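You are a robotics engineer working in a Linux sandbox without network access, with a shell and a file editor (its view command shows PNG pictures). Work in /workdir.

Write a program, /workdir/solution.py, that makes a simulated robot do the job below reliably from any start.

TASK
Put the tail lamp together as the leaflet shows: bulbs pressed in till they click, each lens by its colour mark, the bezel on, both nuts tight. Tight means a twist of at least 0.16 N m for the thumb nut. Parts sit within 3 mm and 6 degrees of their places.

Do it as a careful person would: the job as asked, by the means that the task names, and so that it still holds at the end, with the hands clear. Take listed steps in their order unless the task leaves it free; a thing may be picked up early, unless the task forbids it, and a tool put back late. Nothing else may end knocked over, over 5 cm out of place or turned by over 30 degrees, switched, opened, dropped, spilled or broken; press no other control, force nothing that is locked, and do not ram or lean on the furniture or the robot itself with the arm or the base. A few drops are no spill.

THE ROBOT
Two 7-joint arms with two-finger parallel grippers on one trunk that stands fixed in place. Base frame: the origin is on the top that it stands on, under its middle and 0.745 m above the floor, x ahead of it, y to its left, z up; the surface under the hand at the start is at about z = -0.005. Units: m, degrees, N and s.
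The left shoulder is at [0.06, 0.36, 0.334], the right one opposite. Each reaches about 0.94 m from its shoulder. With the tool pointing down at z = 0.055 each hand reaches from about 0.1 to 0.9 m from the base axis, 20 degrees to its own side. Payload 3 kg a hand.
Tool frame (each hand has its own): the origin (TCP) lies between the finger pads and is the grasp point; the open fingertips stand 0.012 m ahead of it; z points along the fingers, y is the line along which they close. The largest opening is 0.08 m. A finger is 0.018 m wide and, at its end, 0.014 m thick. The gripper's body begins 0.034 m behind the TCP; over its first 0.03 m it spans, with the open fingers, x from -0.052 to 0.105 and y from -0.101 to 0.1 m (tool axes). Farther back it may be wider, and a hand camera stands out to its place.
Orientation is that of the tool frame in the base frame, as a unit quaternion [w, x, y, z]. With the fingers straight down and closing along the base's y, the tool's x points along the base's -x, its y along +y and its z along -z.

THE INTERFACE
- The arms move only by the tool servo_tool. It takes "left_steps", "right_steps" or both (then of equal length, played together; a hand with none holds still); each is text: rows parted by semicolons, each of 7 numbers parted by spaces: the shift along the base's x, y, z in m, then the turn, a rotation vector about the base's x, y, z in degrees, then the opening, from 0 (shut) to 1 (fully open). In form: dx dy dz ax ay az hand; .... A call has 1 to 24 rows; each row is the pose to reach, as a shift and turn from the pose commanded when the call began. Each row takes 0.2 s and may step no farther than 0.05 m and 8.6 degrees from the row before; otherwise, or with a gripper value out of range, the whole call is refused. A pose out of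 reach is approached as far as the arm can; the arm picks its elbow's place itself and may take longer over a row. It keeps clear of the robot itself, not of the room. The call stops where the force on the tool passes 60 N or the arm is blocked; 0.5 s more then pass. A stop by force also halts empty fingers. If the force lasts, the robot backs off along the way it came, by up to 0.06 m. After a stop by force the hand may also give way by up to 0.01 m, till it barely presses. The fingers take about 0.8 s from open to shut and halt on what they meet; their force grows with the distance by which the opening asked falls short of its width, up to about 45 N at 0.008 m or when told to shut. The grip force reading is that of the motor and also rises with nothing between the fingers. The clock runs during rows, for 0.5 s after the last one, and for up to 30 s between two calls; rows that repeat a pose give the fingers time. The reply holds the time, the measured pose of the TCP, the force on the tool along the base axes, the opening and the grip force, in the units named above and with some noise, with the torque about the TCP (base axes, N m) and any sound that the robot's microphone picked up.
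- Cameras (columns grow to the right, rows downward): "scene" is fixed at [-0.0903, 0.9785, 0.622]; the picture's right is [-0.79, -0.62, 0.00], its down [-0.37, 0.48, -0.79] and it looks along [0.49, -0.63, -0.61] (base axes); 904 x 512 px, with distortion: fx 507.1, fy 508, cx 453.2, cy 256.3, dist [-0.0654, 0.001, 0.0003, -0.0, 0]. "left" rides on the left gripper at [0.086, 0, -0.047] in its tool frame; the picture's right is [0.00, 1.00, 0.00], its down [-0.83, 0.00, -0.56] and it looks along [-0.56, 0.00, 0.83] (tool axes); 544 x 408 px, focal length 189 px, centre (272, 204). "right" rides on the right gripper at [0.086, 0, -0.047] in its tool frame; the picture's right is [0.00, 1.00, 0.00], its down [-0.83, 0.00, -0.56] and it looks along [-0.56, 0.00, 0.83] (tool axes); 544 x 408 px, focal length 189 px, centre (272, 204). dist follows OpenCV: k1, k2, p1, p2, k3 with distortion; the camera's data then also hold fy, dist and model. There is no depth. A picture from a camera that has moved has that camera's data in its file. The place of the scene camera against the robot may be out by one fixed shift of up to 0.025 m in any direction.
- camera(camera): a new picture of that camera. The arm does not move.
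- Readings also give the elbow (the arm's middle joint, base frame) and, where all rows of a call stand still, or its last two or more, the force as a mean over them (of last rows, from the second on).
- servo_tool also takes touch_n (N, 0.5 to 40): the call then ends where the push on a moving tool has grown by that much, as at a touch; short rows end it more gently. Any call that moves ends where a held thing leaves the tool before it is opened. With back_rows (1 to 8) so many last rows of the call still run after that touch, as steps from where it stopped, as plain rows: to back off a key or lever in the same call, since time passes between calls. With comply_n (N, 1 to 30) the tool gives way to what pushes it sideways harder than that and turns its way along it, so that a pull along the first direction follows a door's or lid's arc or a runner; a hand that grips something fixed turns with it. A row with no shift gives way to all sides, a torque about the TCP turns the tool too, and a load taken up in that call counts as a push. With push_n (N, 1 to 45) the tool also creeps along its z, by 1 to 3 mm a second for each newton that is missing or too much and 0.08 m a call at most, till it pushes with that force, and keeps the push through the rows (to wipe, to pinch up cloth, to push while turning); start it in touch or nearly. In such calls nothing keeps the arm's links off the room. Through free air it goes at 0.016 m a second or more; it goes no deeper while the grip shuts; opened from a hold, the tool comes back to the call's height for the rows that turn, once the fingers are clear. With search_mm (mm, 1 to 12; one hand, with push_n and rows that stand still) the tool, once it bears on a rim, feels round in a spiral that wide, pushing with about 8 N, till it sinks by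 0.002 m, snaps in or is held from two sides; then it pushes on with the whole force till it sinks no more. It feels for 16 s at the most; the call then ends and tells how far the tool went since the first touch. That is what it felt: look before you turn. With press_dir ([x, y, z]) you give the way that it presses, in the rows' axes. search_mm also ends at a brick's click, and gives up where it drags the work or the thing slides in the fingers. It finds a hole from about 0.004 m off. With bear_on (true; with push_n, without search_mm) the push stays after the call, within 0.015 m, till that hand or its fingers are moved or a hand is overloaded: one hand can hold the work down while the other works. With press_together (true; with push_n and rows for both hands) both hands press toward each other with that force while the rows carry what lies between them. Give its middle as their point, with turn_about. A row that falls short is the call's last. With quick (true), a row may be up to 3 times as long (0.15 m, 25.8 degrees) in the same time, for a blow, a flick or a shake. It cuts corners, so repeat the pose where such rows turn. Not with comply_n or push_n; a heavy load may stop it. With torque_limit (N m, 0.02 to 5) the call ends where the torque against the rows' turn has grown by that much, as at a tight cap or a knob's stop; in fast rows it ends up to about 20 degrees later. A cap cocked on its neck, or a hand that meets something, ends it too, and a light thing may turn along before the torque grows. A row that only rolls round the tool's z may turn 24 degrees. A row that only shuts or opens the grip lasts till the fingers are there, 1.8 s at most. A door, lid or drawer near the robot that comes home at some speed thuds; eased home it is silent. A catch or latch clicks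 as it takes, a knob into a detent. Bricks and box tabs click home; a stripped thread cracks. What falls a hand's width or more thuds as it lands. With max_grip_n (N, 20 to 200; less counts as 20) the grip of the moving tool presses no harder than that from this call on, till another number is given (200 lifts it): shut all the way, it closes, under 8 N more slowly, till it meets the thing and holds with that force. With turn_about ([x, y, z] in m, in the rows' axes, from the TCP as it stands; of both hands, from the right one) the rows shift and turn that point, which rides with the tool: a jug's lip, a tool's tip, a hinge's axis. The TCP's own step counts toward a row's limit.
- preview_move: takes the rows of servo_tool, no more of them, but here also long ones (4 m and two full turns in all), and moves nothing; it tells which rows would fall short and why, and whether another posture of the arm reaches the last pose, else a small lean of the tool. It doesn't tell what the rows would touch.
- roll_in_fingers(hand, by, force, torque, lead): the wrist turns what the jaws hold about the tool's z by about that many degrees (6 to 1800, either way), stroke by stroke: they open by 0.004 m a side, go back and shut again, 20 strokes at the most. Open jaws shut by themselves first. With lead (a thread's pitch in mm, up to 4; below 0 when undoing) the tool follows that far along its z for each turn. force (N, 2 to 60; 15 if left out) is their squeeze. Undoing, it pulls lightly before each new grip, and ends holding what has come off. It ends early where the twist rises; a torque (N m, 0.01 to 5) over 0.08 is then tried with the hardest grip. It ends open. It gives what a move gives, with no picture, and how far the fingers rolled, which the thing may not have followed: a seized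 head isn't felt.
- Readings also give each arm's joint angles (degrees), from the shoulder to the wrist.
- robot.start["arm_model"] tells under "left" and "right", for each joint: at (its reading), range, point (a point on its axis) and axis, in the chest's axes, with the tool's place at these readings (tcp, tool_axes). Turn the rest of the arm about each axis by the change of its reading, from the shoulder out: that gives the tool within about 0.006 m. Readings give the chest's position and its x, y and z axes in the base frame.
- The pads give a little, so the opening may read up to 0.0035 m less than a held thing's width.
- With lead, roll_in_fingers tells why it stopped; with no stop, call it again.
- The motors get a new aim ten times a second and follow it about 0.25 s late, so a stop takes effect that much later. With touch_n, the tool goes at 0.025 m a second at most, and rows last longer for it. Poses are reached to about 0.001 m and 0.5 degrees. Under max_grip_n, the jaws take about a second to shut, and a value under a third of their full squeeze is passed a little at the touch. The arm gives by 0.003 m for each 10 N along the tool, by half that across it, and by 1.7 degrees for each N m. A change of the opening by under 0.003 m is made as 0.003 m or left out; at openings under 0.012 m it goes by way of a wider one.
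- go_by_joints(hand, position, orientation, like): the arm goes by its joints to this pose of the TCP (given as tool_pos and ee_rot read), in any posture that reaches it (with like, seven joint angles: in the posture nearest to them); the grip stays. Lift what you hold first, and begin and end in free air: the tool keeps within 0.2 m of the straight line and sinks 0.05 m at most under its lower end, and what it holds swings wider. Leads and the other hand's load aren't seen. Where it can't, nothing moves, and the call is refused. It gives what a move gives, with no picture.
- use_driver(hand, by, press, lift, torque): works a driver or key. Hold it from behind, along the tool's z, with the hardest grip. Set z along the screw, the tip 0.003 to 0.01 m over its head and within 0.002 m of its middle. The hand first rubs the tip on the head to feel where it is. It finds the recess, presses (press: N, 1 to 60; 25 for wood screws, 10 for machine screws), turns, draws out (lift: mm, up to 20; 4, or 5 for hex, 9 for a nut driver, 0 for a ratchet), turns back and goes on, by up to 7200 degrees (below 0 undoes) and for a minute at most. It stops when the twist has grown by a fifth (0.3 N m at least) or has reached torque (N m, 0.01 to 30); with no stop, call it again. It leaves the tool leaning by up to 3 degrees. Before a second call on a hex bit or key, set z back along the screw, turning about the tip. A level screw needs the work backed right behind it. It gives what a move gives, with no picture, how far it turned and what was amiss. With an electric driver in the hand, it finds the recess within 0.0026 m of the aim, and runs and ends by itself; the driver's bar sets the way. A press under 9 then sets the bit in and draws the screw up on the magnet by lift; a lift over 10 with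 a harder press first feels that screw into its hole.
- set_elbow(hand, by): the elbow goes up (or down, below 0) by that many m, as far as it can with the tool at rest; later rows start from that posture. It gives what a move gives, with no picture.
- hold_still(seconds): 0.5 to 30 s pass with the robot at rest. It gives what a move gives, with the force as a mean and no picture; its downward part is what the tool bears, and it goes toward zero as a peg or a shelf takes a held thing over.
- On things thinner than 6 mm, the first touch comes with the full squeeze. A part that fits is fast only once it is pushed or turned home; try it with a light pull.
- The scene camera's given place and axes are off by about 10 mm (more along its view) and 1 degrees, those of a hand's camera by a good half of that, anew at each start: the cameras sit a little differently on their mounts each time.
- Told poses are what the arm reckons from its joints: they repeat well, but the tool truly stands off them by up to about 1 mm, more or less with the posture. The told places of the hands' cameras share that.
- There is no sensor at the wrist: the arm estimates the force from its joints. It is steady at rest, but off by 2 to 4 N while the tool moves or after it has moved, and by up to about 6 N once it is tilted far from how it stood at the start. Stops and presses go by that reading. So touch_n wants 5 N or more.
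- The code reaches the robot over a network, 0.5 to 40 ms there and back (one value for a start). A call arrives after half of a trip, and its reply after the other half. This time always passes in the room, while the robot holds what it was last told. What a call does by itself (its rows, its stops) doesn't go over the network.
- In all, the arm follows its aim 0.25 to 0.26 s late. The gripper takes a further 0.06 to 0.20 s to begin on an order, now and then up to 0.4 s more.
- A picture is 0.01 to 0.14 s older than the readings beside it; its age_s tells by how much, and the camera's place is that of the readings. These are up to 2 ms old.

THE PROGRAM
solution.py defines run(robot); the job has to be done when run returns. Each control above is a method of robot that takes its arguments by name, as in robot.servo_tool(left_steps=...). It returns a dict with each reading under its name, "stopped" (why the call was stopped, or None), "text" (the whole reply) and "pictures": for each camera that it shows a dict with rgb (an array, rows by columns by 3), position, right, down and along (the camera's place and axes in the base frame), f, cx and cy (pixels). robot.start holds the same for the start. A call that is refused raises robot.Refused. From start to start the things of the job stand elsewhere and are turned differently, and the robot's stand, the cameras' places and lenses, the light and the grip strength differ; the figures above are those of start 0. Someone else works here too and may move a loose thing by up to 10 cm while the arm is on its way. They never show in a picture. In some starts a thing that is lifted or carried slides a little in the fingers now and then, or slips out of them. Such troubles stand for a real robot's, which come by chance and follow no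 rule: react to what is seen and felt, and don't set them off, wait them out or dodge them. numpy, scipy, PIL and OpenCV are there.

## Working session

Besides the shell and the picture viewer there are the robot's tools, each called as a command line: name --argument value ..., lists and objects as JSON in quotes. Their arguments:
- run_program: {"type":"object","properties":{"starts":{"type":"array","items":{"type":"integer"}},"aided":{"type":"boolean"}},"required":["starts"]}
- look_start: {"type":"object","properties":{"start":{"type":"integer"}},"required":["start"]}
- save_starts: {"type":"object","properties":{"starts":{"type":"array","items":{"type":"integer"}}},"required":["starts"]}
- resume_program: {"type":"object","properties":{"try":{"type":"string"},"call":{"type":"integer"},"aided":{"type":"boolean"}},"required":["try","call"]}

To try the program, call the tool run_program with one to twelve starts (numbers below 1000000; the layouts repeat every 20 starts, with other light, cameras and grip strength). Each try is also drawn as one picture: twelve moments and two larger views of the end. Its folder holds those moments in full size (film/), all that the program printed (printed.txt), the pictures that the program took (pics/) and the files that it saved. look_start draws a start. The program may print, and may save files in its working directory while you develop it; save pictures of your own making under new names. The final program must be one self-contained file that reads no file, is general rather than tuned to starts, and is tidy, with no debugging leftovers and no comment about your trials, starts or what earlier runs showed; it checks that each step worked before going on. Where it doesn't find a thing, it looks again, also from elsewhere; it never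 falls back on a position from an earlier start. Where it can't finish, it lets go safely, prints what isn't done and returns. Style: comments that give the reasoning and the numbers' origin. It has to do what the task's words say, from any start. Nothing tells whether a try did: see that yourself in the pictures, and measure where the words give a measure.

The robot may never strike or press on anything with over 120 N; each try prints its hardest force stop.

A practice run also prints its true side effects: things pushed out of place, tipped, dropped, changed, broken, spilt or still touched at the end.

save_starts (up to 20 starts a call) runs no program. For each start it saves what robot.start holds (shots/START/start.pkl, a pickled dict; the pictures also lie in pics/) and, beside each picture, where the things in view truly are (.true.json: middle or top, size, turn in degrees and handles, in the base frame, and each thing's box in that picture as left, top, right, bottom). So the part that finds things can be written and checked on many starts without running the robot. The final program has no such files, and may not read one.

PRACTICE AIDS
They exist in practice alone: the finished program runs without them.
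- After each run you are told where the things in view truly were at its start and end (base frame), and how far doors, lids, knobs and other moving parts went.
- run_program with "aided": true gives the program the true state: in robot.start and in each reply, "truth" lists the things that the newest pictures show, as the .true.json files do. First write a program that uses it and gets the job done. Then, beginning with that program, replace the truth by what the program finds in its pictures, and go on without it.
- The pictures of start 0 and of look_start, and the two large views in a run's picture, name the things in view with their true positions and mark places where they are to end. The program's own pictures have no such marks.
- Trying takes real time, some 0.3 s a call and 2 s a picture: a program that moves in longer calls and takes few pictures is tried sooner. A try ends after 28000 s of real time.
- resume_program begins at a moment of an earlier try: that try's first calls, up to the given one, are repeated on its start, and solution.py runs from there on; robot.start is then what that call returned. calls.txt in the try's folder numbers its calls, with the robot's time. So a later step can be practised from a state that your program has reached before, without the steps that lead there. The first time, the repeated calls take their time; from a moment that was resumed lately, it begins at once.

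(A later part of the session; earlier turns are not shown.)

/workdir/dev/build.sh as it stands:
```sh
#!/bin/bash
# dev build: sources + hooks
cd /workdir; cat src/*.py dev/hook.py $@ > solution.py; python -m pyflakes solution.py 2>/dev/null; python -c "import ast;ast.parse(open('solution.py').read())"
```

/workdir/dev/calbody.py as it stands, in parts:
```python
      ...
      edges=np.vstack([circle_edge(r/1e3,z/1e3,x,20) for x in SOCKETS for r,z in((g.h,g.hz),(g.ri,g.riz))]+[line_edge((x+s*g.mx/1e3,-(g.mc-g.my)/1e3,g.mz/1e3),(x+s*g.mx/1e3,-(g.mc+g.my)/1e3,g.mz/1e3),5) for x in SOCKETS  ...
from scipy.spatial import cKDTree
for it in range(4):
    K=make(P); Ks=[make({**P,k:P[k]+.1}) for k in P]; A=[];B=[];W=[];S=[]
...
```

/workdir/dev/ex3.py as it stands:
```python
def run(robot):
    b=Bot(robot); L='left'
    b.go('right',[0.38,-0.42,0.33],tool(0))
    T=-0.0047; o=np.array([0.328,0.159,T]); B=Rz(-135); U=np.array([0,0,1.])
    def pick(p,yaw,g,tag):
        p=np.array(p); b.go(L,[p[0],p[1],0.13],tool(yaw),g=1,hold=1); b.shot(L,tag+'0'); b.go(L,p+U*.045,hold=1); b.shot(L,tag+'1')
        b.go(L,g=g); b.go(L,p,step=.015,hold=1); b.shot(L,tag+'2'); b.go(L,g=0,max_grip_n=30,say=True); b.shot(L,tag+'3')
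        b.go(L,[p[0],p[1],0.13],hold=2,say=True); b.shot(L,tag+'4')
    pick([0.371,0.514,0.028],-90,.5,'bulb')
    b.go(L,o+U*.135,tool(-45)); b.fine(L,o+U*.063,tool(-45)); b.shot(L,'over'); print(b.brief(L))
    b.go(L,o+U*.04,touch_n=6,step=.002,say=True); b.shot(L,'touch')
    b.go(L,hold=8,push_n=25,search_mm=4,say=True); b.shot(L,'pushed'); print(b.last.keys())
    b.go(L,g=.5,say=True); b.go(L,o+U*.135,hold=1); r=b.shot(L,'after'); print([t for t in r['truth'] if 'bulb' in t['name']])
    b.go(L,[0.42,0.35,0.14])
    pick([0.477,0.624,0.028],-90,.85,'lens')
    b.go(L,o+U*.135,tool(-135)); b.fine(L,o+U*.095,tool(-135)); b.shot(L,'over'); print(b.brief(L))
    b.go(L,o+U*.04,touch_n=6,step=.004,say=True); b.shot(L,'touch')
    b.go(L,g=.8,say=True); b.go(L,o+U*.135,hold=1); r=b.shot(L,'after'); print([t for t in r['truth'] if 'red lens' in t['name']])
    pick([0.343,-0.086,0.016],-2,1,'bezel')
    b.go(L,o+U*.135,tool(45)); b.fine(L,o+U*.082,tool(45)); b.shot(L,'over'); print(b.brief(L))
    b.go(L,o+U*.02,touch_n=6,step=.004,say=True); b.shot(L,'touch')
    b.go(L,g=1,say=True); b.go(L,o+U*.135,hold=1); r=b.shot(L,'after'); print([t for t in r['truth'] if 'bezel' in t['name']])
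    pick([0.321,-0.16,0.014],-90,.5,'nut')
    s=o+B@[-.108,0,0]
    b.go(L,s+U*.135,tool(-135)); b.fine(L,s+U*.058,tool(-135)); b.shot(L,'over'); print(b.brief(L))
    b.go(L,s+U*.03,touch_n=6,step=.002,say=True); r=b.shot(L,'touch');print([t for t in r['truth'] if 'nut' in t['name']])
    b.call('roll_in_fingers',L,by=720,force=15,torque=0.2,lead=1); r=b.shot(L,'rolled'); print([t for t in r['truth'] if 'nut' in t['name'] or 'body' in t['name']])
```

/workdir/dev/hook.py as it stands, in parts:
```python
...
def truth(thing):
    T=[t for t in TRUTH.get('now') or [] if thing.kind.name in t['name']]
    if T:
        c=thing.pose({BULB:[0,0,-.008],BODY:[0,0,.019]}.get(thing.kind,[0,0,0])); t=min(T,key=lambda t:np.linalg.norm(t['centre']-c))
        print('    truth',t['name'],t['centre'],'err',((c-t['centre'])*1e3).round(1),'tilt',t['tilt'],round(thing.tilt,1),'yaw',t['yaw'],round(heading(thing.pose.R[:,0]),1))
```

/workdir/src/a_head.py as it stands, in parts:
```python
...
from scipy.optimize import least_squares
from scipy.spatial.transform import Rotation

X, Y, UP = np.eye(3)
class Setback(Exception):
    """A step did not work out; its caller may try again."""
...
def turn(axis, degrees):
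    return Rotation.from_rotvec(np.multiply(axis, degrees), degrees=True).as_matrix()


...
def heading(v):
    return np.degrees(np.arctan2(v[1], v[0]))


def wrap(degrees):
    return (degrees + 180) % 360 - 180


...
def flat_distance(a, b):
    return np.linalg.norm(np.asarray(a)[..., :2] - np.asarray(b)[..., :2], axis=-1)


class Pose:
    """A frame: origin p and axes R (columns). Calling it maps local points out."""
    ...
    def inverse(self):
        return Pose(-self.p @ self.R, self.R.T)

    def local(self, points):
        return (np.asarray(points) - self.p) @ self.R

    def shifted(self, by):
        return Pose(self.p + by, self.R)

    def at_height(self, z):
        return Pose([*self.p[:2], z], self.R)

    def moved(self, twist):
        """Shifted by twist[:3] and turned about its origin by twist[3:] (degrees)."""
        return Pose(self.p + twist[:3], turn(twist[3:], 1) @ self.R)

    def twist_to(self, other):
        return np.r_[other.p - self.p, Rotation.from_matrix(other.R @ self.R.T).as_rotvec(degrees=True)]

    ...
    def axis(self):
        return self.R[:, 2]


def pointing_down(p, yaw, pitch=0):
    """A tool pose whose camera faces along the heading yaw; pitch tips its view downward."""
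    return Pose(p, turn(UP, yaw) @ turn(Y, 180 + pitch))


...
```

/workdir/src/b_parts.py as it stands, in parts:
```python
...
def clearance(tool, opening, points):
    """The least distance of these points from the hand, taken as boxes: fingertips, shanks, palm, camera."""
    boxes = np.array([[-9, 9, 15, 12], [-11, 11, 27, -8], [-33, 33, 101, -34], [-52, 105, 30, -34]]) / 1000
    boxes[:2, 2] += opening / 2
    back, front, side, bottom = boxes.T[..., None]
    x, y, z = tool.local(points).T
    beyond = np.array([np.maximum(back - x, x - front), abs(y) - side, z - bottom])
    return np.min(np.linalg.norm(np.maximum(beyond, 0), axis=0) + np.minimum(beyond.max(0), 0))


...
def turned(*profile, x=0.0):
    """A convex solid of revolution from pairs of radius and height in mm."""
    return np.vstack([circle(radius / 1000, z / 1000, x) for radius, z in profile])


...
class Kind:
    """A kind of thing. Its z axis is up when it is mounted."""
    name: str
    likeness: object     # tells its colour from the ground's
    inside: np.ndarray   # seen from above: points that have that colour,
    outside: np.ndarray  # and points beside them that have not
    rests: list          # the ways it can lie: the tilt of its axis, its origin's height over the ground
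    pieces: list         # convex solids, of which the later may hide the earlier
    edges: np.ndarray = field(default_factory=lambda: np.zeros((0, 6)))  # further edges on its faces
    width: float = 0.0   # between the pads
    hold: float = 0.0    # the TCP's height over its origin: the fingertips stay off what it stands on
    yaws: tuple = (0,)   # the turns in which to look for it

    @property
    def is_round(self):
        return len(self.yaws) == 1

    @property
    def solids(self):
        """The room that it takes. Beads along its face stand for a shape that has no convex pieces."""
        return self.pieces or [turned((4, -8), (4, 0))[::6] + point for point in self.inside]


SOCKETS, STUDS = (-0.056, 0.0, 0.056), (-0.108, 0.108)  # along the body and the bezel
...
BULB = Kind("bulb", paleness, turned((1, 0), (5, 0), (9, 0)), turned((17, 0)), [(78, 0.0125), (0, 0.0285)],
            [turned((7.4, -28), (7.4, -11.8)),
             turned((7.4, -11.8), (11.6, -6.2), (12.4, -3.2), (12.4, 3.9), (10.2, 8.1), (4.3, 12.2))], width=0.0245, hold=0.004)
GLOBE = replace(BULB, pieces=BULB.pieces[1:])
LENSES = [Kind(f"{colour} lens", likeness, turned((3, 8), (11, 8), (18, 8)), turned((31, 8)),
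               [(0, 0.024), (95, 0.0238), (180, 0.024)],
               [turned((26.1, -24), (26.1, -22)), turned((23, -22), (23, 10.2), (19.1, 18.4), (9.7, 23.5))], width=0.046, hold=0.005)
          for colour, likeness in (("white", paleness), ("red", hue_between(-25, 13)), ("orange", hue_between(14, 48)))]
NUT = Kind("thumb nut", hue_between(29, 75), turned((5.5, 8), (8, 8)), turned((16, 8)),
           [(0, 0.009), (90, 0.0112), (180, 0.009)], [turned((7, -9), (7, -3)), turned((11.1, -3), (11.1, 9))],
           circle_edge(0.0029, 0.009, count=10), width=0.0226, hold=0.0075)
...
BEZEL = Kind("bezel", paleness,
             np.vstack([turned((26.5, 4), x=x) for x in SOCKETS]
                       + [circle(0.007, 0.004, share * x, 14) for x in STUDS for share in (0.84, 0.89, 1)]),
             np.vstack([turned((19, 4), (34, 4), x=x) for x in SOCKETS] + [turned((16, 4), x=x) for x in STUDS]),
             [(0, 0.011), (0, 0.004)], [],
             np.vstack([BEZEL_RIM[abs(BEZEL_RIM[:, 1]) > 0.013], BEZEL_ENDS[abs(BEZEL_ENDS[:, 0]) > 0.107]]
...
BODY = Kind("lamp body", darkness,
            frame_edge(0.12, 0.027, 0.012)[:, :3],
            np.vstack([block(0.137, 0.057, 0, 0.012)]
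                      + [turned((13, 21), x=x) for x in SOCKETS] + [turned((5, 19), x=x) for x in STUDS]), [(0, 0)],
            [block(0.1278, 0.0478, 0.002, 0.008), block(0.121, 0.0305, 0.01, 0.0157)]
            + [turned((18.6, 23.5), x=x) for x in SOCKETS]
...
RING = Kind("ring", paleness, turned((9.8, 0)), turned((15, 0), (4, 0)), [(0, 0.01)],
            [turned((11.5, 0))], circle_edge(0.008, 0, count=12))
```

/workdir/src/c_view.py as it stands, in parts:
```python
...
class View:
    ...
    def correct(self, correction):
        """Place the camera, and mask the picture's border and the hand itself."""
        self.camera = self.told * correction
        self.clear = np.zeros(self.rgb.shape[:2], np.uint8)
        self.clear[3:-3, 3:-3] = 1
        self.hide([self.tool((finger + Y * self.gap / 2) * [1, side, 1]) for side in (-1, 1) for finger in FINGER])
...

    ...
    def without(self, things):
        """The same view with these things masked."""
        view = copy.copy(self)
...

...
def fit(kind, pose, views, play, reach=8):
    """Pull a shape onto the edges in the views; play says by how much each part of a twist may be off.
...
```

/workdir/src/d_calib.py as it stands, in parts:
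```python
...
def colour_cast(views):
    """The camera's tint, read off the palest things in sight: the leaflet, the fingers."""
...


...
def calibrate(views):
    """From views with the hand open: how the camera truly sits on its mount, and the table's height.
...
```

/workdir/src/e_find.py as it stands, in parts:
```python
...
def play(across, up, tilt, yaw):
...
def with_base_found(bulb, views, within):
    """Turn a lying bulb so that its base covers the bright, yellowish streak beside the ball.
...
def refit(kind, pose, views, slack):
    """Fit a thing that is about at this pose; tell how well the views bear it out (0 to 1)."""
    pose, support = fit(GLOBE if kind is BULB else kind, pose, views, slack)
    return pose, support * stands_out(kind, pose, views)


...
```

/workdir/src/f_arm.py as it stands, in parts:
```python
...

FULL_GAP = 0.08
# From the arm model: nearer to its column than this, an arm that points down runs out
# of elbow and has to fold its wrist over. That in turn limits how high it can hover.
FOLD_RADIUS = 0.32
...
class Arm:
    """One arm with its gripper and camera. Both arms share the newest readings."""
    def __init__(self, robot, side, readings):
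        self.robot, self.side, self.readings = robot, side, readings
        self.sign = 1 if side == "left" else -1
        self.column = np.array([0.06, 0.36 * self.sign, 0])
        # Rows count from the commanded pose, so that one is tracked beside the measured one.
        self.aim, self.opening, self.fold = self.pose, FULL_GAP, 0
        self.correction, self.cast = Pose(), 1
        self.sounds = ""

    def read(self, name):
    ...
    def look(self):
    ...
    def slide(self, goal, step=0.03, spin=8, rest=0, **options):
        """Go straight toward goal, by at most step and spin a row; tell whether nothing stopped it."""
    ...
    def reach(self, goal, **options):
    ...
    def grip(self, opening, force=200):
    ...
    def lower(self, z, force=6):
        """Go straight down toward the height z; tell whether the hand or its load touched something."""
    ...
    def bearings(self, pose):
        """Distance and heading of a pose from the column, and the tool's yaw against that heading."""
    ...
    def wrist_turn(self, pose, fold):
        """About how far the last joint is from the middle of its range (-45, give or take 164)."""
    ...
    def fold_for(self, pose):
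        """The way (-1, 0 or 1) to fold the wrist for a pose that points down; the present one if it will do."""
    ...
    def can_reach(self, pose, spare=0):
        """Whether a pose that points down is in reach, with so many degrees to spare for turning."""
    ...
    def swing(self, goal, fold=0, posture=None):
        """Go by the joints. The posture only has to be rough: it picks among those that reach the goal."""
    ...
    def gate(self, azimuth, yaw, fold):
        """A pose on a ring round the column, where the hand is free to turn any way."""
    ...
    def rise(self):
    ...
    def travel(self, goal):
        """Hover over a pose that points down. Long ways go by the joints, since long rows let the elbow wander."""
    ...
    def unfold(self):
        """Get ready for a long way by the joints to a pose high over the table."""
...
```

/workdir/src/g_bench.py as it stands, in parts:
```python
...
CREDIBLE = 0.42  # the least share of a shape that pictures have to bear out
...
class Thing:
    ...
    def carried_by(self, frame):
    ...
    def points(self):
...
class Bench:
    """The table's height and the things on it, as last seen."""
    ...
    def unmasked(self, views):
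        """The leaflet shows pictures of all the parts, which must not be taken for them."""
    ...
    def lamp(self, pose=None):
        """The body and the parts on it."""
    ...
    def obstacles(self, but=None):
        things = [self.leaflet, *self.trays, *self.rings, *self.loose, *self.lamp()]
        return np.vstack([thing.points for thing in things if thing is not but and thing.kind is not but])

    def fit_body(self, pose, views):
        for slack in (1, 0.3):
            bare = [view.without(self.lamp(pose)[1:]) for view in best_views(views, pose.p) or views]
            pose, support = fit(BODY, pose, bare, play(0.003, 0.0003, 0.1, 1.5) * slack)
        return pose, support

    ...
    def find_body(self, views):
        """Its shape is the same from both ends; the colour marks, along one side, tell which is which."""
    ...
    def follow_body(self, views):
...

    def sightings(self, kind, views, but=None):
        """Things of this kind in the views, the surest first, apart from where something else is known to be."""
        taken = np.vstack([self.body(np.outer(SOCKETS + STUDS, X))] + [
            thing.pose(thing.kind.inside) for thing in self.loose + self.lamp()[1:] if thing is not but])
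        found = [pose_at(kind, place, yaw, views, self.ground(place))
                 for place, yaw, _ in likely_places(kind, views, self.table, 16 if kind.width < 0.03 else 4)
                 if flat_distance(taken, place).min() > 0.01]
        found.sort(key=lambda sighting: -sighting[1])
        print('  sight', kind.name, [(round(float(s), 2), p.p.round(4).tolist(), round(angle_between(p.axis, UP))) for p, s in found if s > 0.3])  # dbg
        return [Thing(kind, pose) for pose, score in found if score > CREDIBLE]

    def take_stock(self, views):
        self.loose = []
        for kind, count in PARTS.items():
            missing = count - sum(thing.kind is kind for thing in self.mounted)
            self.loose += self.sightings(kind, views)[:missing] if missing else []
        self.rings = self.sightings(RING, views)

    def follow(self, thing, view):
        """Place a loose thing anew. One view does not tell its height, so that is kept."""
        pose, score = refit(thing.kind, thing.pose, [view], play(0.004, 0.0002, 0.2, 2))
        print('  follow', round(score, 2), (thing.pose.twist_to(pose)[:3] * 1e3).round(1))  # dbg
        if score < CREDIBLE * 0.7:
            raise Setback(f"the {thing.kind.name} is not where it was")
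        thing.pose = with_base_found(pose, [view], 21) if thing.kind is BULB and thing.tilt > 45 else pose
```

View /workdir/dev/m.png

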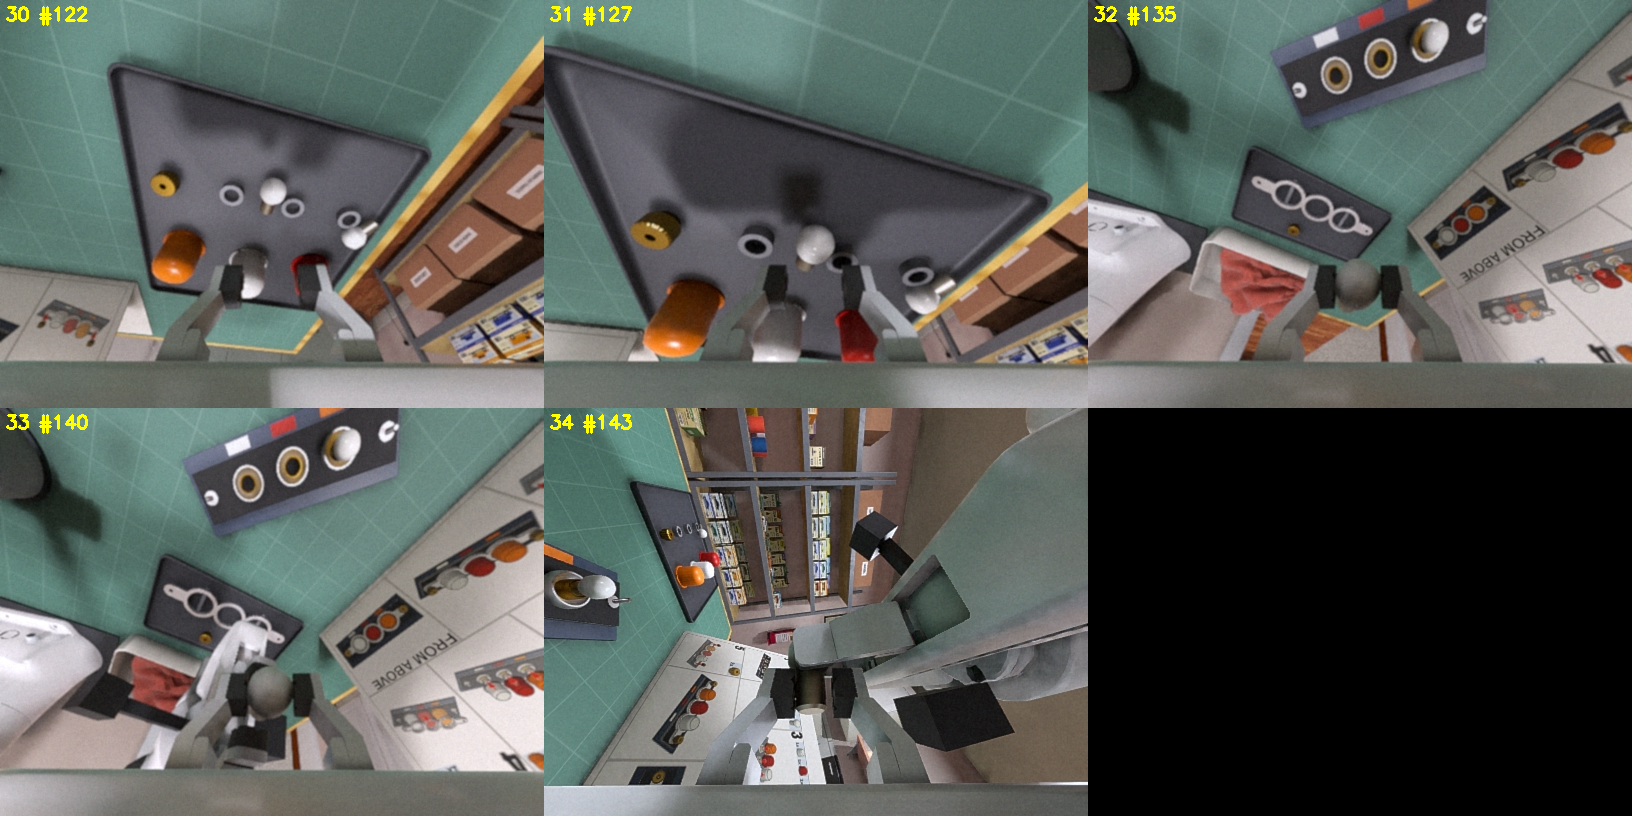

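```bash
cd /workdir && python - <<'E'
s=open('src/g_bench.py').read()
a=s.index('    def follow(self')
s=s[:a]+'''    def follow(self, thing, view):
        """Place a loose thing anew. One view does not tell its height, so that is kept."""
        pose, support = fit(thing.kind.outline, thing.pose, [view], play(0.004, 0.0002, 0.2, 2))
        print('  follow', round(support, 2), (thing.pose.twist_to(pose)[:3] * 1e3).round(1))  # dbg
        if support < CREDIBLE:
            raise Setback(f"the {thing.kind.name} is not where it was")
        thing.pose = with_base_found(pose, [view], 12) if thing.kind is BULB and thing.tilt > 45 else pose

    def open_spot(self):
        """The place on a tray that is farthest from its rim and from all things."""
        shares = np.mgrid[-0.8:0.9:0.1, -0.8:0.9:0.1, 0:1].reshape(3, -1).T
        spots = np.vstack([tray.pose(shares * tray.kind.inside.max(0)) for tray in self.trays])
        room = cKDTree(self.obstacles()[:, :2]).query(spots[:, :2])[0]
        return spots[np.argmax(room - 0.05 * abs(flat_distance(spots, COLUMN) - 0.37))]

    def roomy_place(self):
        """The nearest pose of the body at which the hand, 0.115 in radius, clears column and leaflet at all seats."""
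        others = np.vstack([thing.points for thing in (self.leaflet, *self.trays, *self.loose)])
        twists = np.mgrid[-12:13, -12:13, 0:1, 0:1, 0:1, -15:16].reshape(6, -1).T * [0.01, 0.01, 0, 0, 0, 5]
        for twist in twists[np.argsort(np.linalg.norm(twists * [1, 1, 0, 0, 0, 0.0016], axis=1))]:
            seats = self.body.moved(twist)(np.outer(SOCKETS + STUDS, X))
            # At the palm's height the leaflet has leant back by 0.04.
            if flat_distance(seats, COLUMN).min() < 0.225 or self.leaflet.pose.local(seats)[:, 0].max() > -0.085:
                continue
            way = [self.body.moved(share * twist) for share in (0.3, 0.6, 1) if twist.any()]
            if not any((abs(pose.local(others)) < [0.133, 0.053, 0.05]).all(1).any() for pose in way):
                return self.body.moved(twist)
        raise Setback("there is no room to work on the lamp body")
'''
s=s.replace("def take_stock(self, views):","def take_stock(self, views, held=None):").replace("for thing in self.mounted)\n","for thing in (*self.mounted, held) if thing)\n")
s=s.replace("if flat_distance(taken, place).min() > 0.01]","if flat_distance(taken, place).min() > 0.01 and flat_distance(COLUMN, place) > 0.14]")
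s=s.replace("def sightings(self, kind, views, but=None):","def sightings(self, kind, views):").replace("self.lamp()[1:] if thing is not but])","self.lamp()[1:]])")
s=s.replace("play(0.003, 0.0003, 0.1, 1.5) * slack","play(0.003, 0.001, 0.2, 1.5) * slack")
s=s.replace('''        things = [self.leaflet, *self.trays, *self.rings, *self.loose, *self.lamp()]
        return np.vstack([thing.points for thing in things if thing is not but and thing.kind is not but])''','''        things = [self.leaflet, *self.trays, *self.rings, *self.loose, *([] if but and but.kind is BODY else self.lamp())]
        return np.vstack([thing.points for thing in things if thing is not but])''')
open('src/g_bench.py','w').write(s)
s=open('src/e_find.py').read()
s=s.replace("GLOBE if kind is BULB else kind","kind.outline")
open('src/e_find.py','w').write(s)
s=open('src/b_parts.py').read()
s=s.replace("GLOBE = replace(BULB, pieces=BULB.pieces[1:])\n","")
s=s.replace('''    @property
    def solids(self):''','''    @property
    def outline(self):
        """What to fit on the table: a bulb's base mirrors the tray or is hidden, so it is left out."""
        return replace(self, pieces=self.pieces[1:]) if self is BULB else self

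    @property
    def solids(self):''').replace("turned((11.5, 0))]","turned((11.8, 0))]")
s=s.replace("[[-9, 9, 15, 12],","[[-10, 10, 15, 12],")
open('src/b_parts.py','w').write(s)
s=open('src/a_head.py').read()
s=s.replace("from scipy.spatial.transform","from scipy.spatial import cKDTree\nfrom scipy.spatial.transform")
open('src/a_head.py','w').write(s)
s=open('src/f_arm.py').read()
s=s.replace("FULL_GAP = 0.08\n","FULL_GAP = 0.08\nCOLUMN = np.array([0.06, 0.36, 0])  # the foot of the left arm\n").replace("np.array([0.06, 0.36 * self.sign, 0])","COLUMN * [1, self.sign, 1]")
s+='''
    def park(self):
        goal = pointing_down(self.column + turn(UP, 40 * self.sign) @ [0.4, 0, 0.32], 40 * self.sign)
        if np.linalg.norm(goal.p - self.aim.p) > 0.01:
            self.unfold()
            self.swing(goal)
'''
open('src/f_arm.py','w').write(s)
E
cat > src/h_job.py <<'E'


# ---------------------------------------------------------------- the job

# Where the left hand looks from: azimuth and radius round its column, yaw and pitch.
STATIONS = [(60, 0.38, 0, 25), (25, 0.38, 0, 25), (-10, 0.35, 0, 30), (-45, 0.38, 0, 25), (-62, 0.58, 0, 25), (-50, 0.35, 80, 0)]
# For each part: the height of its origin when it is mounted, how far above that it is clear of the lamp,
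# and how far above it may stand once it has found its seat, before it is pressed or screwed home.
SEATS = {BULB: (0.044, 0.02, 0.005), **dict.fromkeys(LENSES, (0.04, 0.047, 0.004)),
         BEZEL: (0.023, 0.05, 0.003), NUT: (0.036, 0.018, 0.008)}
TRIES = 8


def seat(kind, x=0.0):
    return Thing(kind, Pose([x, 0, SEATS[kind][0]]))


@dataclass
class Grasp:
    pose: Pose
    width: float
    cost: float = 0.0      # as a loss of clearance
    makeshift: bool = False  # good only for moving the thing into the open
    opening: float = 0.0
    merit: float = 0.0


def grasps_for(thing):
    kind, top = thing.kind, thing.pose.p + thing.kind.hold * UP
    if not kind.is_round:
        return [Grasp(pointing_down(top, heading(thing.pose.R[:, 0]) + yaw), kind.width) for yaw in (0, 180)]
    if not 45 < thing.tilt < 135:
        return [Grasp(pointing_down(top, yaw), kind.width) for yaw in range(0, 360, 10)]
    foot = heading(-thing.pose.axis)
    along = turn(UP, foot) @ X
    return ([Grasp(pointing_down(top - back * along, foot + skew), kind.width, abs(skew) / 8000 + back / 3)
             for skew in range(-20, 21, 5) for back in (0, 0.002, 0.004)]
            + [Grasp(pointing_down(top + up * UP, foot + way + skew), kind.width, 0.005 + up / 6, True)
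               for way in (0, 180) for skew in range(-40, 41, 10) for up in (0, 0.0065)]
            + [Grasp(pointing_down(top + 0.008 * along, foot + way), 0.04, 0.005, True) for way in (-90, 90)])


class Fitter:
    def __init__(self, robot):
        readings = dict(robot.start)
        self.left, self.right = Arm(robot, "left", readings), Arm(robot, "right", readings)
        self.bench = None
        self.held = None  # the part in the left hand; its pose counts from the tool

    # ---- looking round

    def tour(self, offset=0):
        arm = self.left
        arm.unfold()
        views = []
        for azimuth, radius, yaw, pitch in STATIONS:
            arm.swing(pointing_down(arm.column + turn(UP, azimuth + offset) @ [radius, 0, 0.24], azimuth + yaw, pitch))
            views.append(arm.look().without([self.held.carried_by(arm.pose)] if self.held else []))
        return views

    def get_ready(self):
        for arm in (self.right, self.left):
            arm.slide(arm.aim.at_height(max(arm.aim.p[2], 0.32)))
        self.right.park()
        views = self.tour()
        self.left.cast = colour_cast(views)
        for view in views:
            view.rgb /= self.left.cast
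        self.left.correction, table = calibrate(views)
        for view in views:
            view.correct(self.left.correction)
        self.bench = Bench(table, views)

    def survey(self, offset=0):
        views = self.bench.unmasked(self.tour(offset))
        self.bench.find_body(views)
        self.bench.take_stock(views, self.held)

    # ---- picking up

    def plan_grasp(self, thing):
        arm, obstacles = self.left, self.bench.obstacles(but=thing)
        obstacles = obstacles[flat_distance(obstacles, thing.pose.p) < 0.2]
        options = []
        for grasp, spare in itertools.product(grasps_for(thing), (0.016, 0.007)):
            if arm.can_reach(grasp.pose):
                room = min(clearance(grasp.pose, grasp.width + spare, obstacles), 0.005)
                strain = abs(arm.wrist_turn(grasp.pose, arm.fold_for(grasp.pose))) / 2e5
                merit = room + 5 * min(room - 0.001, 0) + spare / 10 - grasp.cost - strain
                options.append(replace(grasp, opening=grasp.width + spare, merit=merit))
        if not options:
            raise Setback(f"the {thing.kind.name} is out of reach")
        return max(options, key=lambda option: option.merit)

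    def take_hold(self, thing):
        arm, name = self.left, thing.kind.name
        arm.travel(self.plan_grasp(thing).pose)
        self.bench.follow(thing, arm.look())
        grasp = self.plan_grasp(thing)
        print('  grasp', round(grasp.merit * 1e3, 1), round(grasp.cost * 1e3, 1), grasp.makeshift, np.round(arm.bearings(grasp.pose), 3))  # dbg
        arm.travel(grasp.pose)
        arm.grip(grasp.opening)
        if arm.lower(thing.points[:, 2].max() + 0.02):
            raise Setback(f"something is in the way to the {name}")
        before = thing.pose.p
        self.bench.follow(thing, arm.look())
        truth(thing)  # dbg
        goal = grasp.pose.shifted(thing.pose.p - before)
        arm.reach(goal.at_height(arm.aim.p[2]))
        if arm.lower(goal.p[2]) and arm.pose.p[2] > goal.p[2] + 0.002:
            raise Setback(f"the fingers met something beside the {name}")
        arm.grip(0, 30)
        if abs(arm.gap - grasp.width) > 0.004:
            arm.grip(grasp.opening)
            raise Setback(f"the fingers missed the {name}")
        return grasp

    def fetch(self, kind):
        things = [thing for thing in self.bench.loose if thing.kind is kind]
        if not things:
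            raise Setback(f"no {kind.name} is to be seen")
        thing = max(things, key=lambda thing: self.plan_grasp(thing).merit)
        grasp = self.take_hold(thing)
        self.bench.loose.remove(thing)
        self.held = thing.carried_by(self.left.pose.inverse())
        self.left.rise()
        self.feel_grip()
        if grasp.makeshift:
            self.put_down()
            raise Setback(f"the {kind.name} had to be moved into the open")
        self.held.pose.p[1] = 0
        if thing.tilt > 45:
            self.stand_up()

    def put_down(self):
        arm, spot = self.left, self.bench.open_spot()
        arm.travel(pointing_down(spot, heading(spot - COLUMN) - 90))
        arm.lower(self.bench.table)
        self.let_go()

    def let_go(self):
        self.left.grip(self.left.gap + 0.01)
        self.held = None
        self.left.rise()

    def feel_grip(self):
        if self.left.gap < self.held.kind.width / 2:
            name, self.held = self.held.kind.name, None
            raise Setback(f"the {name} has slipped out of the fingers")

    def see_grip(self):
        view = self.left.look()
        self.feel_grip()
        part = self.held.carried_by(view.tool)
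        pose, support = fit(part.kind, part.pose, [view], play(0.001, 0.002, 6 if part.kind is BULB else 0.5, 1))
        self.held.pose = view.tool.inverse() * pose
        print('  held', round(support, 2), (self.held.pose.p * 1e3).round(1), np.degrees(self.held.pose.axis[:2]).round(1))  # dbg
        truth(Thing(part.kind, pose))  # dbg
        return view.without([self.held.carried_by(view.tool)])

    def stand_up(self):
        left, right = self.left, self.right
        middle, down = np.array([0.36, 0.05, 0.24]), turn(X, 12) @ -Y
        left.unfold()
        left.swing(pointing_down(middle - pointing_down((0, 0, 0), -90)(self.held.pose.p), -90))
        for _ in range(3):
            self.feel_grip()
            skew = -(left.aim * self.held.pose).axis[0]
            vice = Pose(middle + 0.027 * down + 0.022 * skew * X, np.c_[-X, np.cross(down, X), -down])
            right.grip(0.032)
            if right.aim.axis[2] < 0:
                right.swing(vice.shifted(0.06 * down), posture=[26, 21, -5, 153, 113, 101, -84])
            right.reach(vice, step=0.005, touch_n=8)
            right.grip(0, 25)
            right.look()  # dbg
            left.grip(0.036)
            square = pointing_down(middle - 0.004 * down, -90, -78)
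            left.reach(square)
            left.reach(square * Pose(R=turn(X, -np.degrees(np.arcsin(skew)))))
            left.grip(0, 30)
            right.grip(0.032)
            right.reach(vice.shifted(0.06 * down), step=0.01)
            self.held.pose = Pose([0, 0, 0.004], turn(Y, 180))
            right.park()
            self.see_grip()
            if self.held.tilt > 174:
                break
        left.swing(left.gate(-45, -45, 0).at_height(0.18))

    # ---- mounting

    def make_room(self):
        arm, bench = self.left, self.bench
        goal = bench.roomy_place()
        if not np.allclose(bench.body.twist_to(goal), 0):
            print('  move body', bench.body.twist_to(goal))  # dbg
            body = Thing(BODY, bench.body)
            self.take_hold(body)
            carried = arm.aim.inverse() * body.pose
            height = arm.aim.p[2]
            arm.reach(arm.aim.at_height(height + 0.01), step=0.004)
            arm.reach((goal * carried.inverse()).at_height(height + 0.01), step=0.008, spin=4)
            arm.reach(arm.aim.at_height(height), step=0.003)
            self.let_go()
            bench.body = goal
            bench.follow_body([arm.look()])

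    def tool_over(self, place, yaw):
        tool = pointing_down((0, 0, 0), heading(self.bench.body.R[:, 0]) + yaw)
        part = tool * self.held.pose
        skew = 0 if self.held.kind.is_round else wrap(2 * (heading(self.bench.body.R[:, 0]) - heading(part.R[:, 0]))) / 2
        tool = tool.moved(np.r_[0, 0, 0, np.degrees(np.cross(part.axis, UP)) + skew * UP])
        return tool.shifted(self.bench.body(place.pose.p) - tool(self.held.pose.p))

    def line_up(self, place):
        arm, bench = self.left, self.bench

        def strain(yaw):
            tool = self.tool_over(place, yaw)
            return abs(arm.wrist_turn(tool, arm.fold_for(tool)))
        yaw = min((0, 180), key=strain)
        arm.travel(self.tool_over(place, yaw))
        for _ in range(2):
            bench.follow_body([self.see_grip()])
            truth(Thing(BODY, bench.body))  # dbg
            goal = self.tool_over(place, yaw)
            arm.reach(goal.shifted(SEATS[place.kind][1] * UP), step=0.01)
        return goal

    def insert(self, place):
        arm, goal = self.left, self.line_up(place)
        arm.sounds = ""
        arm.lower(goal.p[2] - 0.004)
        for help_in in ({}, {"search_mm": 4}):
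            print('  short', round((arm.pose.p[2] - goal.p[2]) * 1e3, 1), 'off', ((arm.pose.p - goal.p)[:2] * 1e3).round(1))  # dbg
            if arm.pose.p[2] > goal.p[2] + SEATS[place.kind][2]:
                arm.slide(arm.aim, rest=7, push_n=10, **help_in)
        if arm.pose.p[2] > goal.p[2] + SEATS[place.kind][2]:
            raise Setback(f"the {place.kind.name} did not find its seat")
        self.feel_grip()
        return goal

    def mount(self, place):
        arm, kind = self.left, place.kind
        goal = self.insert(place)
        if kind is BULB:
            for push in (20, 30, 42):
                if not arm.sounds:
                    arm.slide(arm.aim, rest=7, push_n=push)
        if kind is NUT:
            self.screw_down(goal)
        self.let_go()
        self.bench.mounted.append(place)
        view = arm.look()
        self.bench.follow_body([view])
        pose, support = fit(kind.outline, self.bench.body * place.pose, [view], play(0.002, 0.0003, 0.2, 1))
        print('  mounted', round(support, 2), ((self.bench.body.local(pose.p) - place.pose.p) * 1e3).round(1))  # dbg
        truth(place.carried_by(self.bench.body))  # dbg

    def screw_down(self, goal):
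        arm = self.left
        goal, z = Pose([*arm.aim.p[:2], goal.p[2]], goal.R), arm.aim.p[2]
        stops = 0
        for _ in range(36):
            z = max(z - 0.001 * 96 / 360, goal.p[2])
            stops += not arm.slide(goal.at_height(z).moved(np.r_[0, 0, 0, 0, 0, -48]), spin=12, torque_limit=0.25)
            if stops == 2:
                break
            arm.grip(NUT.width + 0.008)
            arm.reach(goal.at_height(z).moved(np.r_[0, 0, 0, 0, 0, 48]), spin=20)
            arm.grip(0)
            self.feel_grip()

    def fit_part(self, place):
        for attempt in range(TRIES):
            try:
                print('==', place.kind.name)  # dbg
                if attempt:
                    self.right.park()
                    self.survey()
                if not self.held:
                    self.make_room()
                    self.fetch(place.kind)
                self.mount(place)
                return
            except Setback as why:
                print("SETBACK", why)
                if attempt == 3 or self.right.aim.axis[2] > 0: break  # dbg
        raise Setback('gave up')

    def work(self):
        self.get_ready()
        places = ([seat(BULB, x) for x in SOCKETS] + [seat(kind, x) for kind, x in zip(self.bench.lens_order, SOCKETS)]
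                  + [seat(BEZEL)] + [seat(NUT, x) for x in STUDS])
        for place in places:
            self.fit_part(place)
        self.left.park()


def run(robot):
    try:
        Fitter(robot).work()
    except Setback as why:
        print("END", why)
E
dev/build.sh
```

```text
(no output)
```

run_program --starts '[5]' --aided true

```text
start 5: the program ran to its end; ended at 904 s after 627 calls; force stops 0; side effects: none; picture: runs/017_start5/film.png
truly, at the start (base frame, m): lamp body middle [0.328, 0.159, 0.014], turned -135.0 degrees; orange lens middle [0.461, 0.455, 0.023], turned -96.0 degrees; red lens middle [0.477, 0.624, 0.023], turned -96.0 degrees; white lens middle [0.479, 0.538, 0.023], turned -96.0 degrees; chrome bezel middle [0.343, -0.086, 0.01], turned -2.0 degrees; pearl bulb middle [0.399, 0.661, 0.01], turned 160.0 degrees; pearl bulb middle [0.366, 0.555, 0.01], turned -10.0 degrees; pearl bulb middle [0.371, 0.514, 0.02], turned -96.0 degrees; thumb nut middle [0.365, 0.451, 0.008], turned -96.0 degrees; thumb nut middle [0.321, -0.16, 0.008], turned -92.0 degrees; tail lamp leaflet middle [0.637, 0.154, 0.128], turned -94.0 degrees; black parts tray middle [0.429, 0.543, 0.002], turned -96.0 degrees; black parts tray middle [0.342, -0.116, 0.002], turned -92.0 degrees
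truly, at the end (base frame, m): lamp body middle [0.328, 0.159, 0.014], turned -134.0 degrees; orange lens middle [0.367, 0.199, 0.035], turned 160.0 degrees; red lens middle [0.328, 0.159, 0.035], turned 150.0 degrees; white lens middle [0.289, 0.119, 0.035], turned 151.0 degrees; chrome bezel middle [0.328, 0.159, 0.018], turned 46.0 degrees; thumb nut middle [0.364, 0.457, 0.008], turned -96.0 degrees; thumb nut middle [0.403, 0.237, 0.031], turned -129.0 degrees; black parts tray middle [0.342, -0.116, 0.002], turned -92.0 degrees; tail lamp leaflet middle [0.637, 0.154, 0.128], turned -94.0 degrees; red t-shirt middle [0.31, -0.363, 0.024], its own corners (two of the hem, then the upper outer ends) [[0.331, -0.376, 0.001], [0.303, -0.359, 0.052], [0.211, -0.352, 0.0], [0.406, -0.369, 0.0]], the middle of its top edge [0.227, -0.268, 0.003], 23% lying open; shallow basket middle [0.313, -0.35, 0.02], turned -6.0 degrees
calls 627 shots 110 cpu 58
```

```bash
cd /workdir; grep -v "^#\|sight\|marks" runs/017_start5/log.txt | cut -c1-120 | head -150
```

```text
== bulb
  follow 0.82 [ 0.1  0.4 -0. ]
  grasp 6.5 0.0 False [  0.348  26.17  -56.17 ]
  follow 0.8 [-0.2  0.1 -0. ]
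    truth pearl bulb [0.371, 0.514, 0.02] err [ 1.2 -0.4  0.2] tilt 0 0.0 yaw -96.0 1.1
  held 0.76 [0.2 0.2 4.7] [ 0.1 -0.5]
    truth pearl bulb [0.368, 0.199, 0.102] err [-0.4 -1.   0.4] tilt 0 0.7 yaw 160.0 -103.2
  body 0.77 [ 1.2  0.5 -1.1 -0.  -0.1  0.1]
    truth lamp body [0.328, 0.159, 0.014] err [ 1.4 -0.5 -0.1] tilt 0 0.2 yaw -135.0 -134.5
  held 0.86 [0.2 0.3 4.6] [-1.5 -0.1]
    truth pearl bulb [0.368, 0.2, 0.051] err [ 0.2 -1.  -0. ] tilt 0 1.6 yaw 160.0 -103.2
  body 0.76 [-0.5 -0.  -0.1 -0.1 -0.  -0.1]
    truth lamp body [0.328, 0.159, 0.014] err [ 0.9 -0.5 -0.2] tilt 0 0.1 yaw -135.0 -134.6
  short 2.3 off [ 0.  -0.4]
  short 2.3 off [ 0.  -0.4]
  body 0.7 [ 0.3  0.1  0.1  0.  -0.   0.2]
  mounted 0.78 [ 1.5 -0.   0.1]
    truth pearl bulb [0.367, 0.199, 0.032] err [ 1.4 -0.5 -0.9] tilt 0 0.2 yaw 171.0 -134.5
== bulb
  follow 0.94 [-1.1 -1.4 -0. ]
  grasp 2.1 3.8 False [  0.354  33.57  -26.79 ]
  follow 0.87 [-0.3 -0.  -0. ]
    truth pearl bulb [0.366, 0.553, 0.01] err [-0.3 -1.2  0.6] tilt 78 78.0 yaw -51.0 157.9
SETBACK the fingers met something beside the bulb
== bulb
  follow 0.77 [-0.9  0.5  0. ]
  grasp 0.9 5.0 True [   0.362   32.194 -132.402]
  follow 0.74 [-0.4  0.1  0. ]
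    truth pearl bulb [0.366, 0.553, 0.01] err [-0.2 -0.3  0.6] tilt 78 78.0 yaw -51.0 167.1
SETBACK the bulb had to be moved into the open
== bulb
  follow 0.91 [-1.2  0.3 -0. ]
  grasp 6.2 0.0 False [ 0.37  41.985  2.157]
  follow 0.86 [-0.3  0.3 -0. ]
    truth pearl bulb [0.34, 0.613, 0.01] err [ 1.4 -1.   0.5] tilt 78 78.0 yaw 0.0 -147.8
  held 0.57 [-1.1  1.2  3.6] [ 1.3 -1.5]
    truth pearl bulb [0.36, 0.042, 0.238] err [-1.   0.1  1.6] tilt 78 79.2 yaw -133.0 -111.9
  held 0.81 [-1.1  0.7  4.1] [  0.3 -11.8]
    truth pearl bulb [0.33, 0.159, 0.103] err [-0.6 -0.8 -0.2] tilt 11 10.5 yaw -145.0 -138.6
  body 0.8 [ 0.7  0.1 -0.5  0.  -0.   0.1]
    truth lamp body [0.328, 0.159, 0.014] err [ 1.1 -0.6  0.2] tilt 0 0.0 yaw -135.0 -134.5
  held 0.81 [-1.1  0.2  4.7] [ -0.7 -13. ]
    truth pearl bulb [0.33, 0.159, 0.051] err [-1.1 -0.8 -0.3] tilt 1 1.6 yaw -146.0 -138.8
  body 0.84 [-0.2 -0.1 -0.3 -0.1 -0.2 -0.1]
    truth lamp body [0.328, 0.159, 0.014] err [ 0.8 -0.7 -0.1] tilt 0 0.3 yaw -135.0 -134.6
  short 1.6 off [-0.4  0. ]
  short 1.6 off [-0.4  0. ]
  body 0.79 [ 0.   0.1  0.3  0.  -0.   0. ]
  mounted 0.81 [ 1.5 -0.1  0.1]
    truth pearl bulb [0.328, 0.159, 0.032] err [ 0.8 -0.6 -0.8] tilt 0 0.3 yaw -146.0 -134.6
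== bulb
  follow 0.7 [-0.3 -0.5 -0. ]
  grasp -3.9 6.1 True [   0.455   40.453 -121.776]
  follow 0.66 [-0.2 -0.1  0. ]
    truth pearl bulb [0.399, 0.661, 0.01] err [ 1.1 -0.8  0.6] tilt 78 78.0 yaw 159.0 -41.9
SETBACK the bulb had to be moved into the open
== bulb
  follow 0.89 [-0.3  0.6 -0. ]
  grasp 1.6 5.0 True [  0.381  42.685 -48.994]
  follow 0.68 [ 0.2  0.2 -0. ]
    truth pearl bulb [0.331, 0.62, 0.01] err [1.5 0.4 0.5] tilt 78 78.0 yaw 123.0 -15.7
SETBACK the bulb had to be moved into the open
== bulb
  follow 0.9 [-1.1  0.4 -0. ]
  grasp 3.0 0.0 False [ 0.483 15.902 89.919]
  follow 0.86 [-0.1  0.   0. ]
    truth pearl bulb [0.522, 0.5, 0.01] err [2.3 0.3 0.6] tilt 78 78.0 yaw 59.0 -86.3
  held 0.52 [-1.   0.8  4. ] [ 1.  -1.7]
    truth pearl bulb [0.359, 0.042, 0.238] err [-0.7 -0.   1.5] tilt 78 79.3 yaw -137.0 -114.2
  held 0.76 [-0.9  0.3  4.6] [ -0.8 -10.1]
    truth pearl bulb [0.291, 0.119, 0.102] err [-1.  -1.3  0.4] tilt 9 8.6 yaw -146.0 -139.1
  body 0.8 [ 0.5  0.5  0.1  0.  -0.   0. ]
    truth lamp body [0.328, 0.159, 0.014] err [ 0.9 -0.4  0. ] tilt 0 0.0 yaw -135.0 -134.6
  held 0.82 [-0.6  0.4  4.4] [ -0.6 -10.7]
    truth pearl bulb [0.29, 0.119, 0.051] err [ 0.3 -0.2  0.4] tilt 1 0.6 yaw -146.0 -139.2
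  body 0.83 [-0.1 -0.2  0.1 -0.  -0.1 -0. ]
    truth lamp body [0.328, 0.159, 0.014] err [ 0.8 -0.5  0.1] tilt 0 0.1 yaw -135.0 -134.6
  short 2.0 off [-0.1  0.2]
  short 2.0 off [-0.1  0.2]
  body 0.81 [ 0.  -0.3 -0.3 -0.1 -0.   0. ]
  mounted 0.76 [ 2.6 -0.5  0.2]
    truth pearl bulb [0.289, 0.119, 0.033] err [ 0.5 -0.7 -2.2] tilt 0 0.2 yaw -146.0 -134.6
== orange lens
  follow 0.78 [ 0.   0.8 -0. ]
  grasp 6.6 0.0 False [  0.414  14.193 -44.193]
  follow 0.88 [-0.3 -0.3  0.1]
    truth orange lens [0.46, 0.462, 0.023] err [ 0.6 -0.9  0.8] tilt 0 0.0 yaw -95.0 2.5
  held 0.72 [0.9 0.4 4.6] [0.  0.1]
    truth orange lens [0.368, 0.199, 0.109] err [ 0.5 -0.6  1.3] tilt 0 0.2 yaw 160.0 -101.9
  body 0.81 [ 0.4  0.4  0.6 -0.  -0.   0.1]
    truth lamp body [0.328, 0.159, 0.014] err [ 1.3 -0.4  0.4] tilt 0 0.2 yaw -135.0 -134.5
  held 0.73 [0.7 0.3 4.6] [0.1 0.2]
    truth orange lens [0.368, 0.199, 0.082] err [ 0.5 -0.6  0.7] tilt 0 0.4 yaw 160.0 -101.9
  body 0.81 [-0.4 -0.  -0.4 -0.   0.  -0.1]
    truth lamp body [0.328, 0.159, 0.014] err [ 0.9 -0.4  0. ] tilt 0 0.2 yaw -135.0 -134.5
  short 0.8 off [-0.1  0. ]
  short 0.8 off [-0.1  0. ]
  body 0.77 [ 0.3  0.1  0.2  0.  -0.1 -0. ]
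  mounted 0.78 [0.6 0.2 0.2]
    truth orange lens [0.368, 0.199, 0.035] err [ 0.4 -0.4  0.3] tilt 0 0.2 yaw 160.0 -134.6
== red lens
  follow 0.78 [ 0.4  0.3 -0.1]
  grasp 6.6 0.0 False [  0.497  32.938 -52.938]
  follow 0.08 [-3.4 -1.3 -0. ]
SETBACK the red lens is not where it was
== red lens
  follow 0.79 [-0.3  0.2 -0.1]
  grasp 6.6 0.0 False [  0.558  29.797 -49.797]
  follow 0.88 [ 0.4 -0.2 -0.1]
    truth red lens [0.543, 0.637, 0.023] err [1.5 0.1 0.6] tilt 0 0.0 yaw -97.0 11.7
  held 0.71 [1.2 0.2 5.2] [ 0.2 -0. ]
    truth red lens [0.329, 0.159, 0.109] err [ 0.2 -0.6  0.6] tilt 0 0.3 yaw 149.0 -102.7
  body 0.81 [ 0.7  0.6  0.1  0.1 -0.   0.1]
    truth lamp body [0.328, 0.159, 0.014] err [ 1.  -0.4 -0. ] tilt 0 0.1 yaw -135.0 -134.5
  held 0.81 [1.2 0.7 4.7] [ 0.2 -0. ]
    truth red lens [0.329, 0.159, 0.081] err [ 0.6 -0.6  1.4] tilt 0 0.3 yaw 149.0 -102.8
  body 0.82 [ 0.  -0.2  0.1 -0.   0.  -0. ]
    truth lamp body [0.328, 0.159, 0.014] err [ 1.1 -0.6  0.1] tilt 0 0.0 yaw -135.0 -134.5
  short 0.8 off [ 0.1 -0.5]
  short 0.8 off [ 0.1 -0.5]
  body 0.78 [-0.1  0.1  0.   0.  -0.   0. ]
  mounted 0.57 [0.8 0.3 0.1]
    truth red lens [0.328, 0.159, 0.035] err [ 0.9 -0.5  0.1] tilt 0 0.1 yaw 149.0 -134.5
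== white lens
  follow 0.85 [-0.7  0.2  0. ]
  grasp 6.6 0.0 False [  0.458  23.805 -43.805]
  follow 0.84 [-0.1  0.   0.1]
    truth white lens [0.478, 0.545, 0.023] err [ 0.9 -0.1  0.9] tilt 0 0.1 yaw -96.0 -2.7
  held 0.65 [1.5 0.5 5.4] [0.  0.1]
    truth white lens [0.29, 0.119, 0.109] err [1.  0.  0.9] tilt 0 0.2 yaw 150.0 -117.1
  body 0.74 [-0.1 -0.1 -0.4 -0.1  0.1  0. ]
    truth lamp body [0.328, 0.159, 0.014] err [ 0.9 -0.6 -0.3] tilt 0 0.0 yaw -135.0 -134.5
  held 0.65 [2.  0.6 4.7] [0.1 0.1]
    truth white lens [0.289, 0.119, 0.081] err [1.4 0.3 1.6] tilt 0 0.2 yaw 150.0 -117.1
  body 0.76 [-0.  -0.1  0.1 -0.   0.1 -0. ]
    truth lamp body [0.328, 0.159, 0.014] err [ 0.9 -0.7 -0.2] tilt 0 0.1 yaw -135.0 -134.5
  short 1.6 off [0.5 0.1]
  short 1.6 off [0.5 0.1]
  body 0.75 [ 0.1  0.   0.   0.1 -0.   0. ]
  mounted 0.53 [ 1.6 -0.2  0.2]
    truth white lens [0.289, 0.119, 0.035] err [ 0.8 -0.7 -0.1] tilt 0 0.0 yaw 151.0 -134.5
== bezel
  follow 0.81 [ 0.7  0.1 -0.1]
  grasp 5.3 0.0 False [   0.529  -57.511 -124.304]
  follow 0.86 [-0.3  0.1 -0.3]
    truth chrome bezel [0.343, -0.086, 0.01] err [0.8 0.  0.3] tilt 0 0.3 yaw -2.0 -1.8
  held 0.82 [-0.2  0.3  6.2] [ 0.  -0.3]
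    truth chrome bezel [0.328, 0.158, 0.108] err [0.9 0.1 0.6] tilt 0 0.2 yaw 45.0 45.4
  body 0.72 [-0.   0.2  0.1  0.1 -0.  -0.1]
    truth lamp body [0.328, 0.159, 0.014] err [ 1.  -0.5  0. ] tilt 0 0.1 yaw -135.0 -134.6
```

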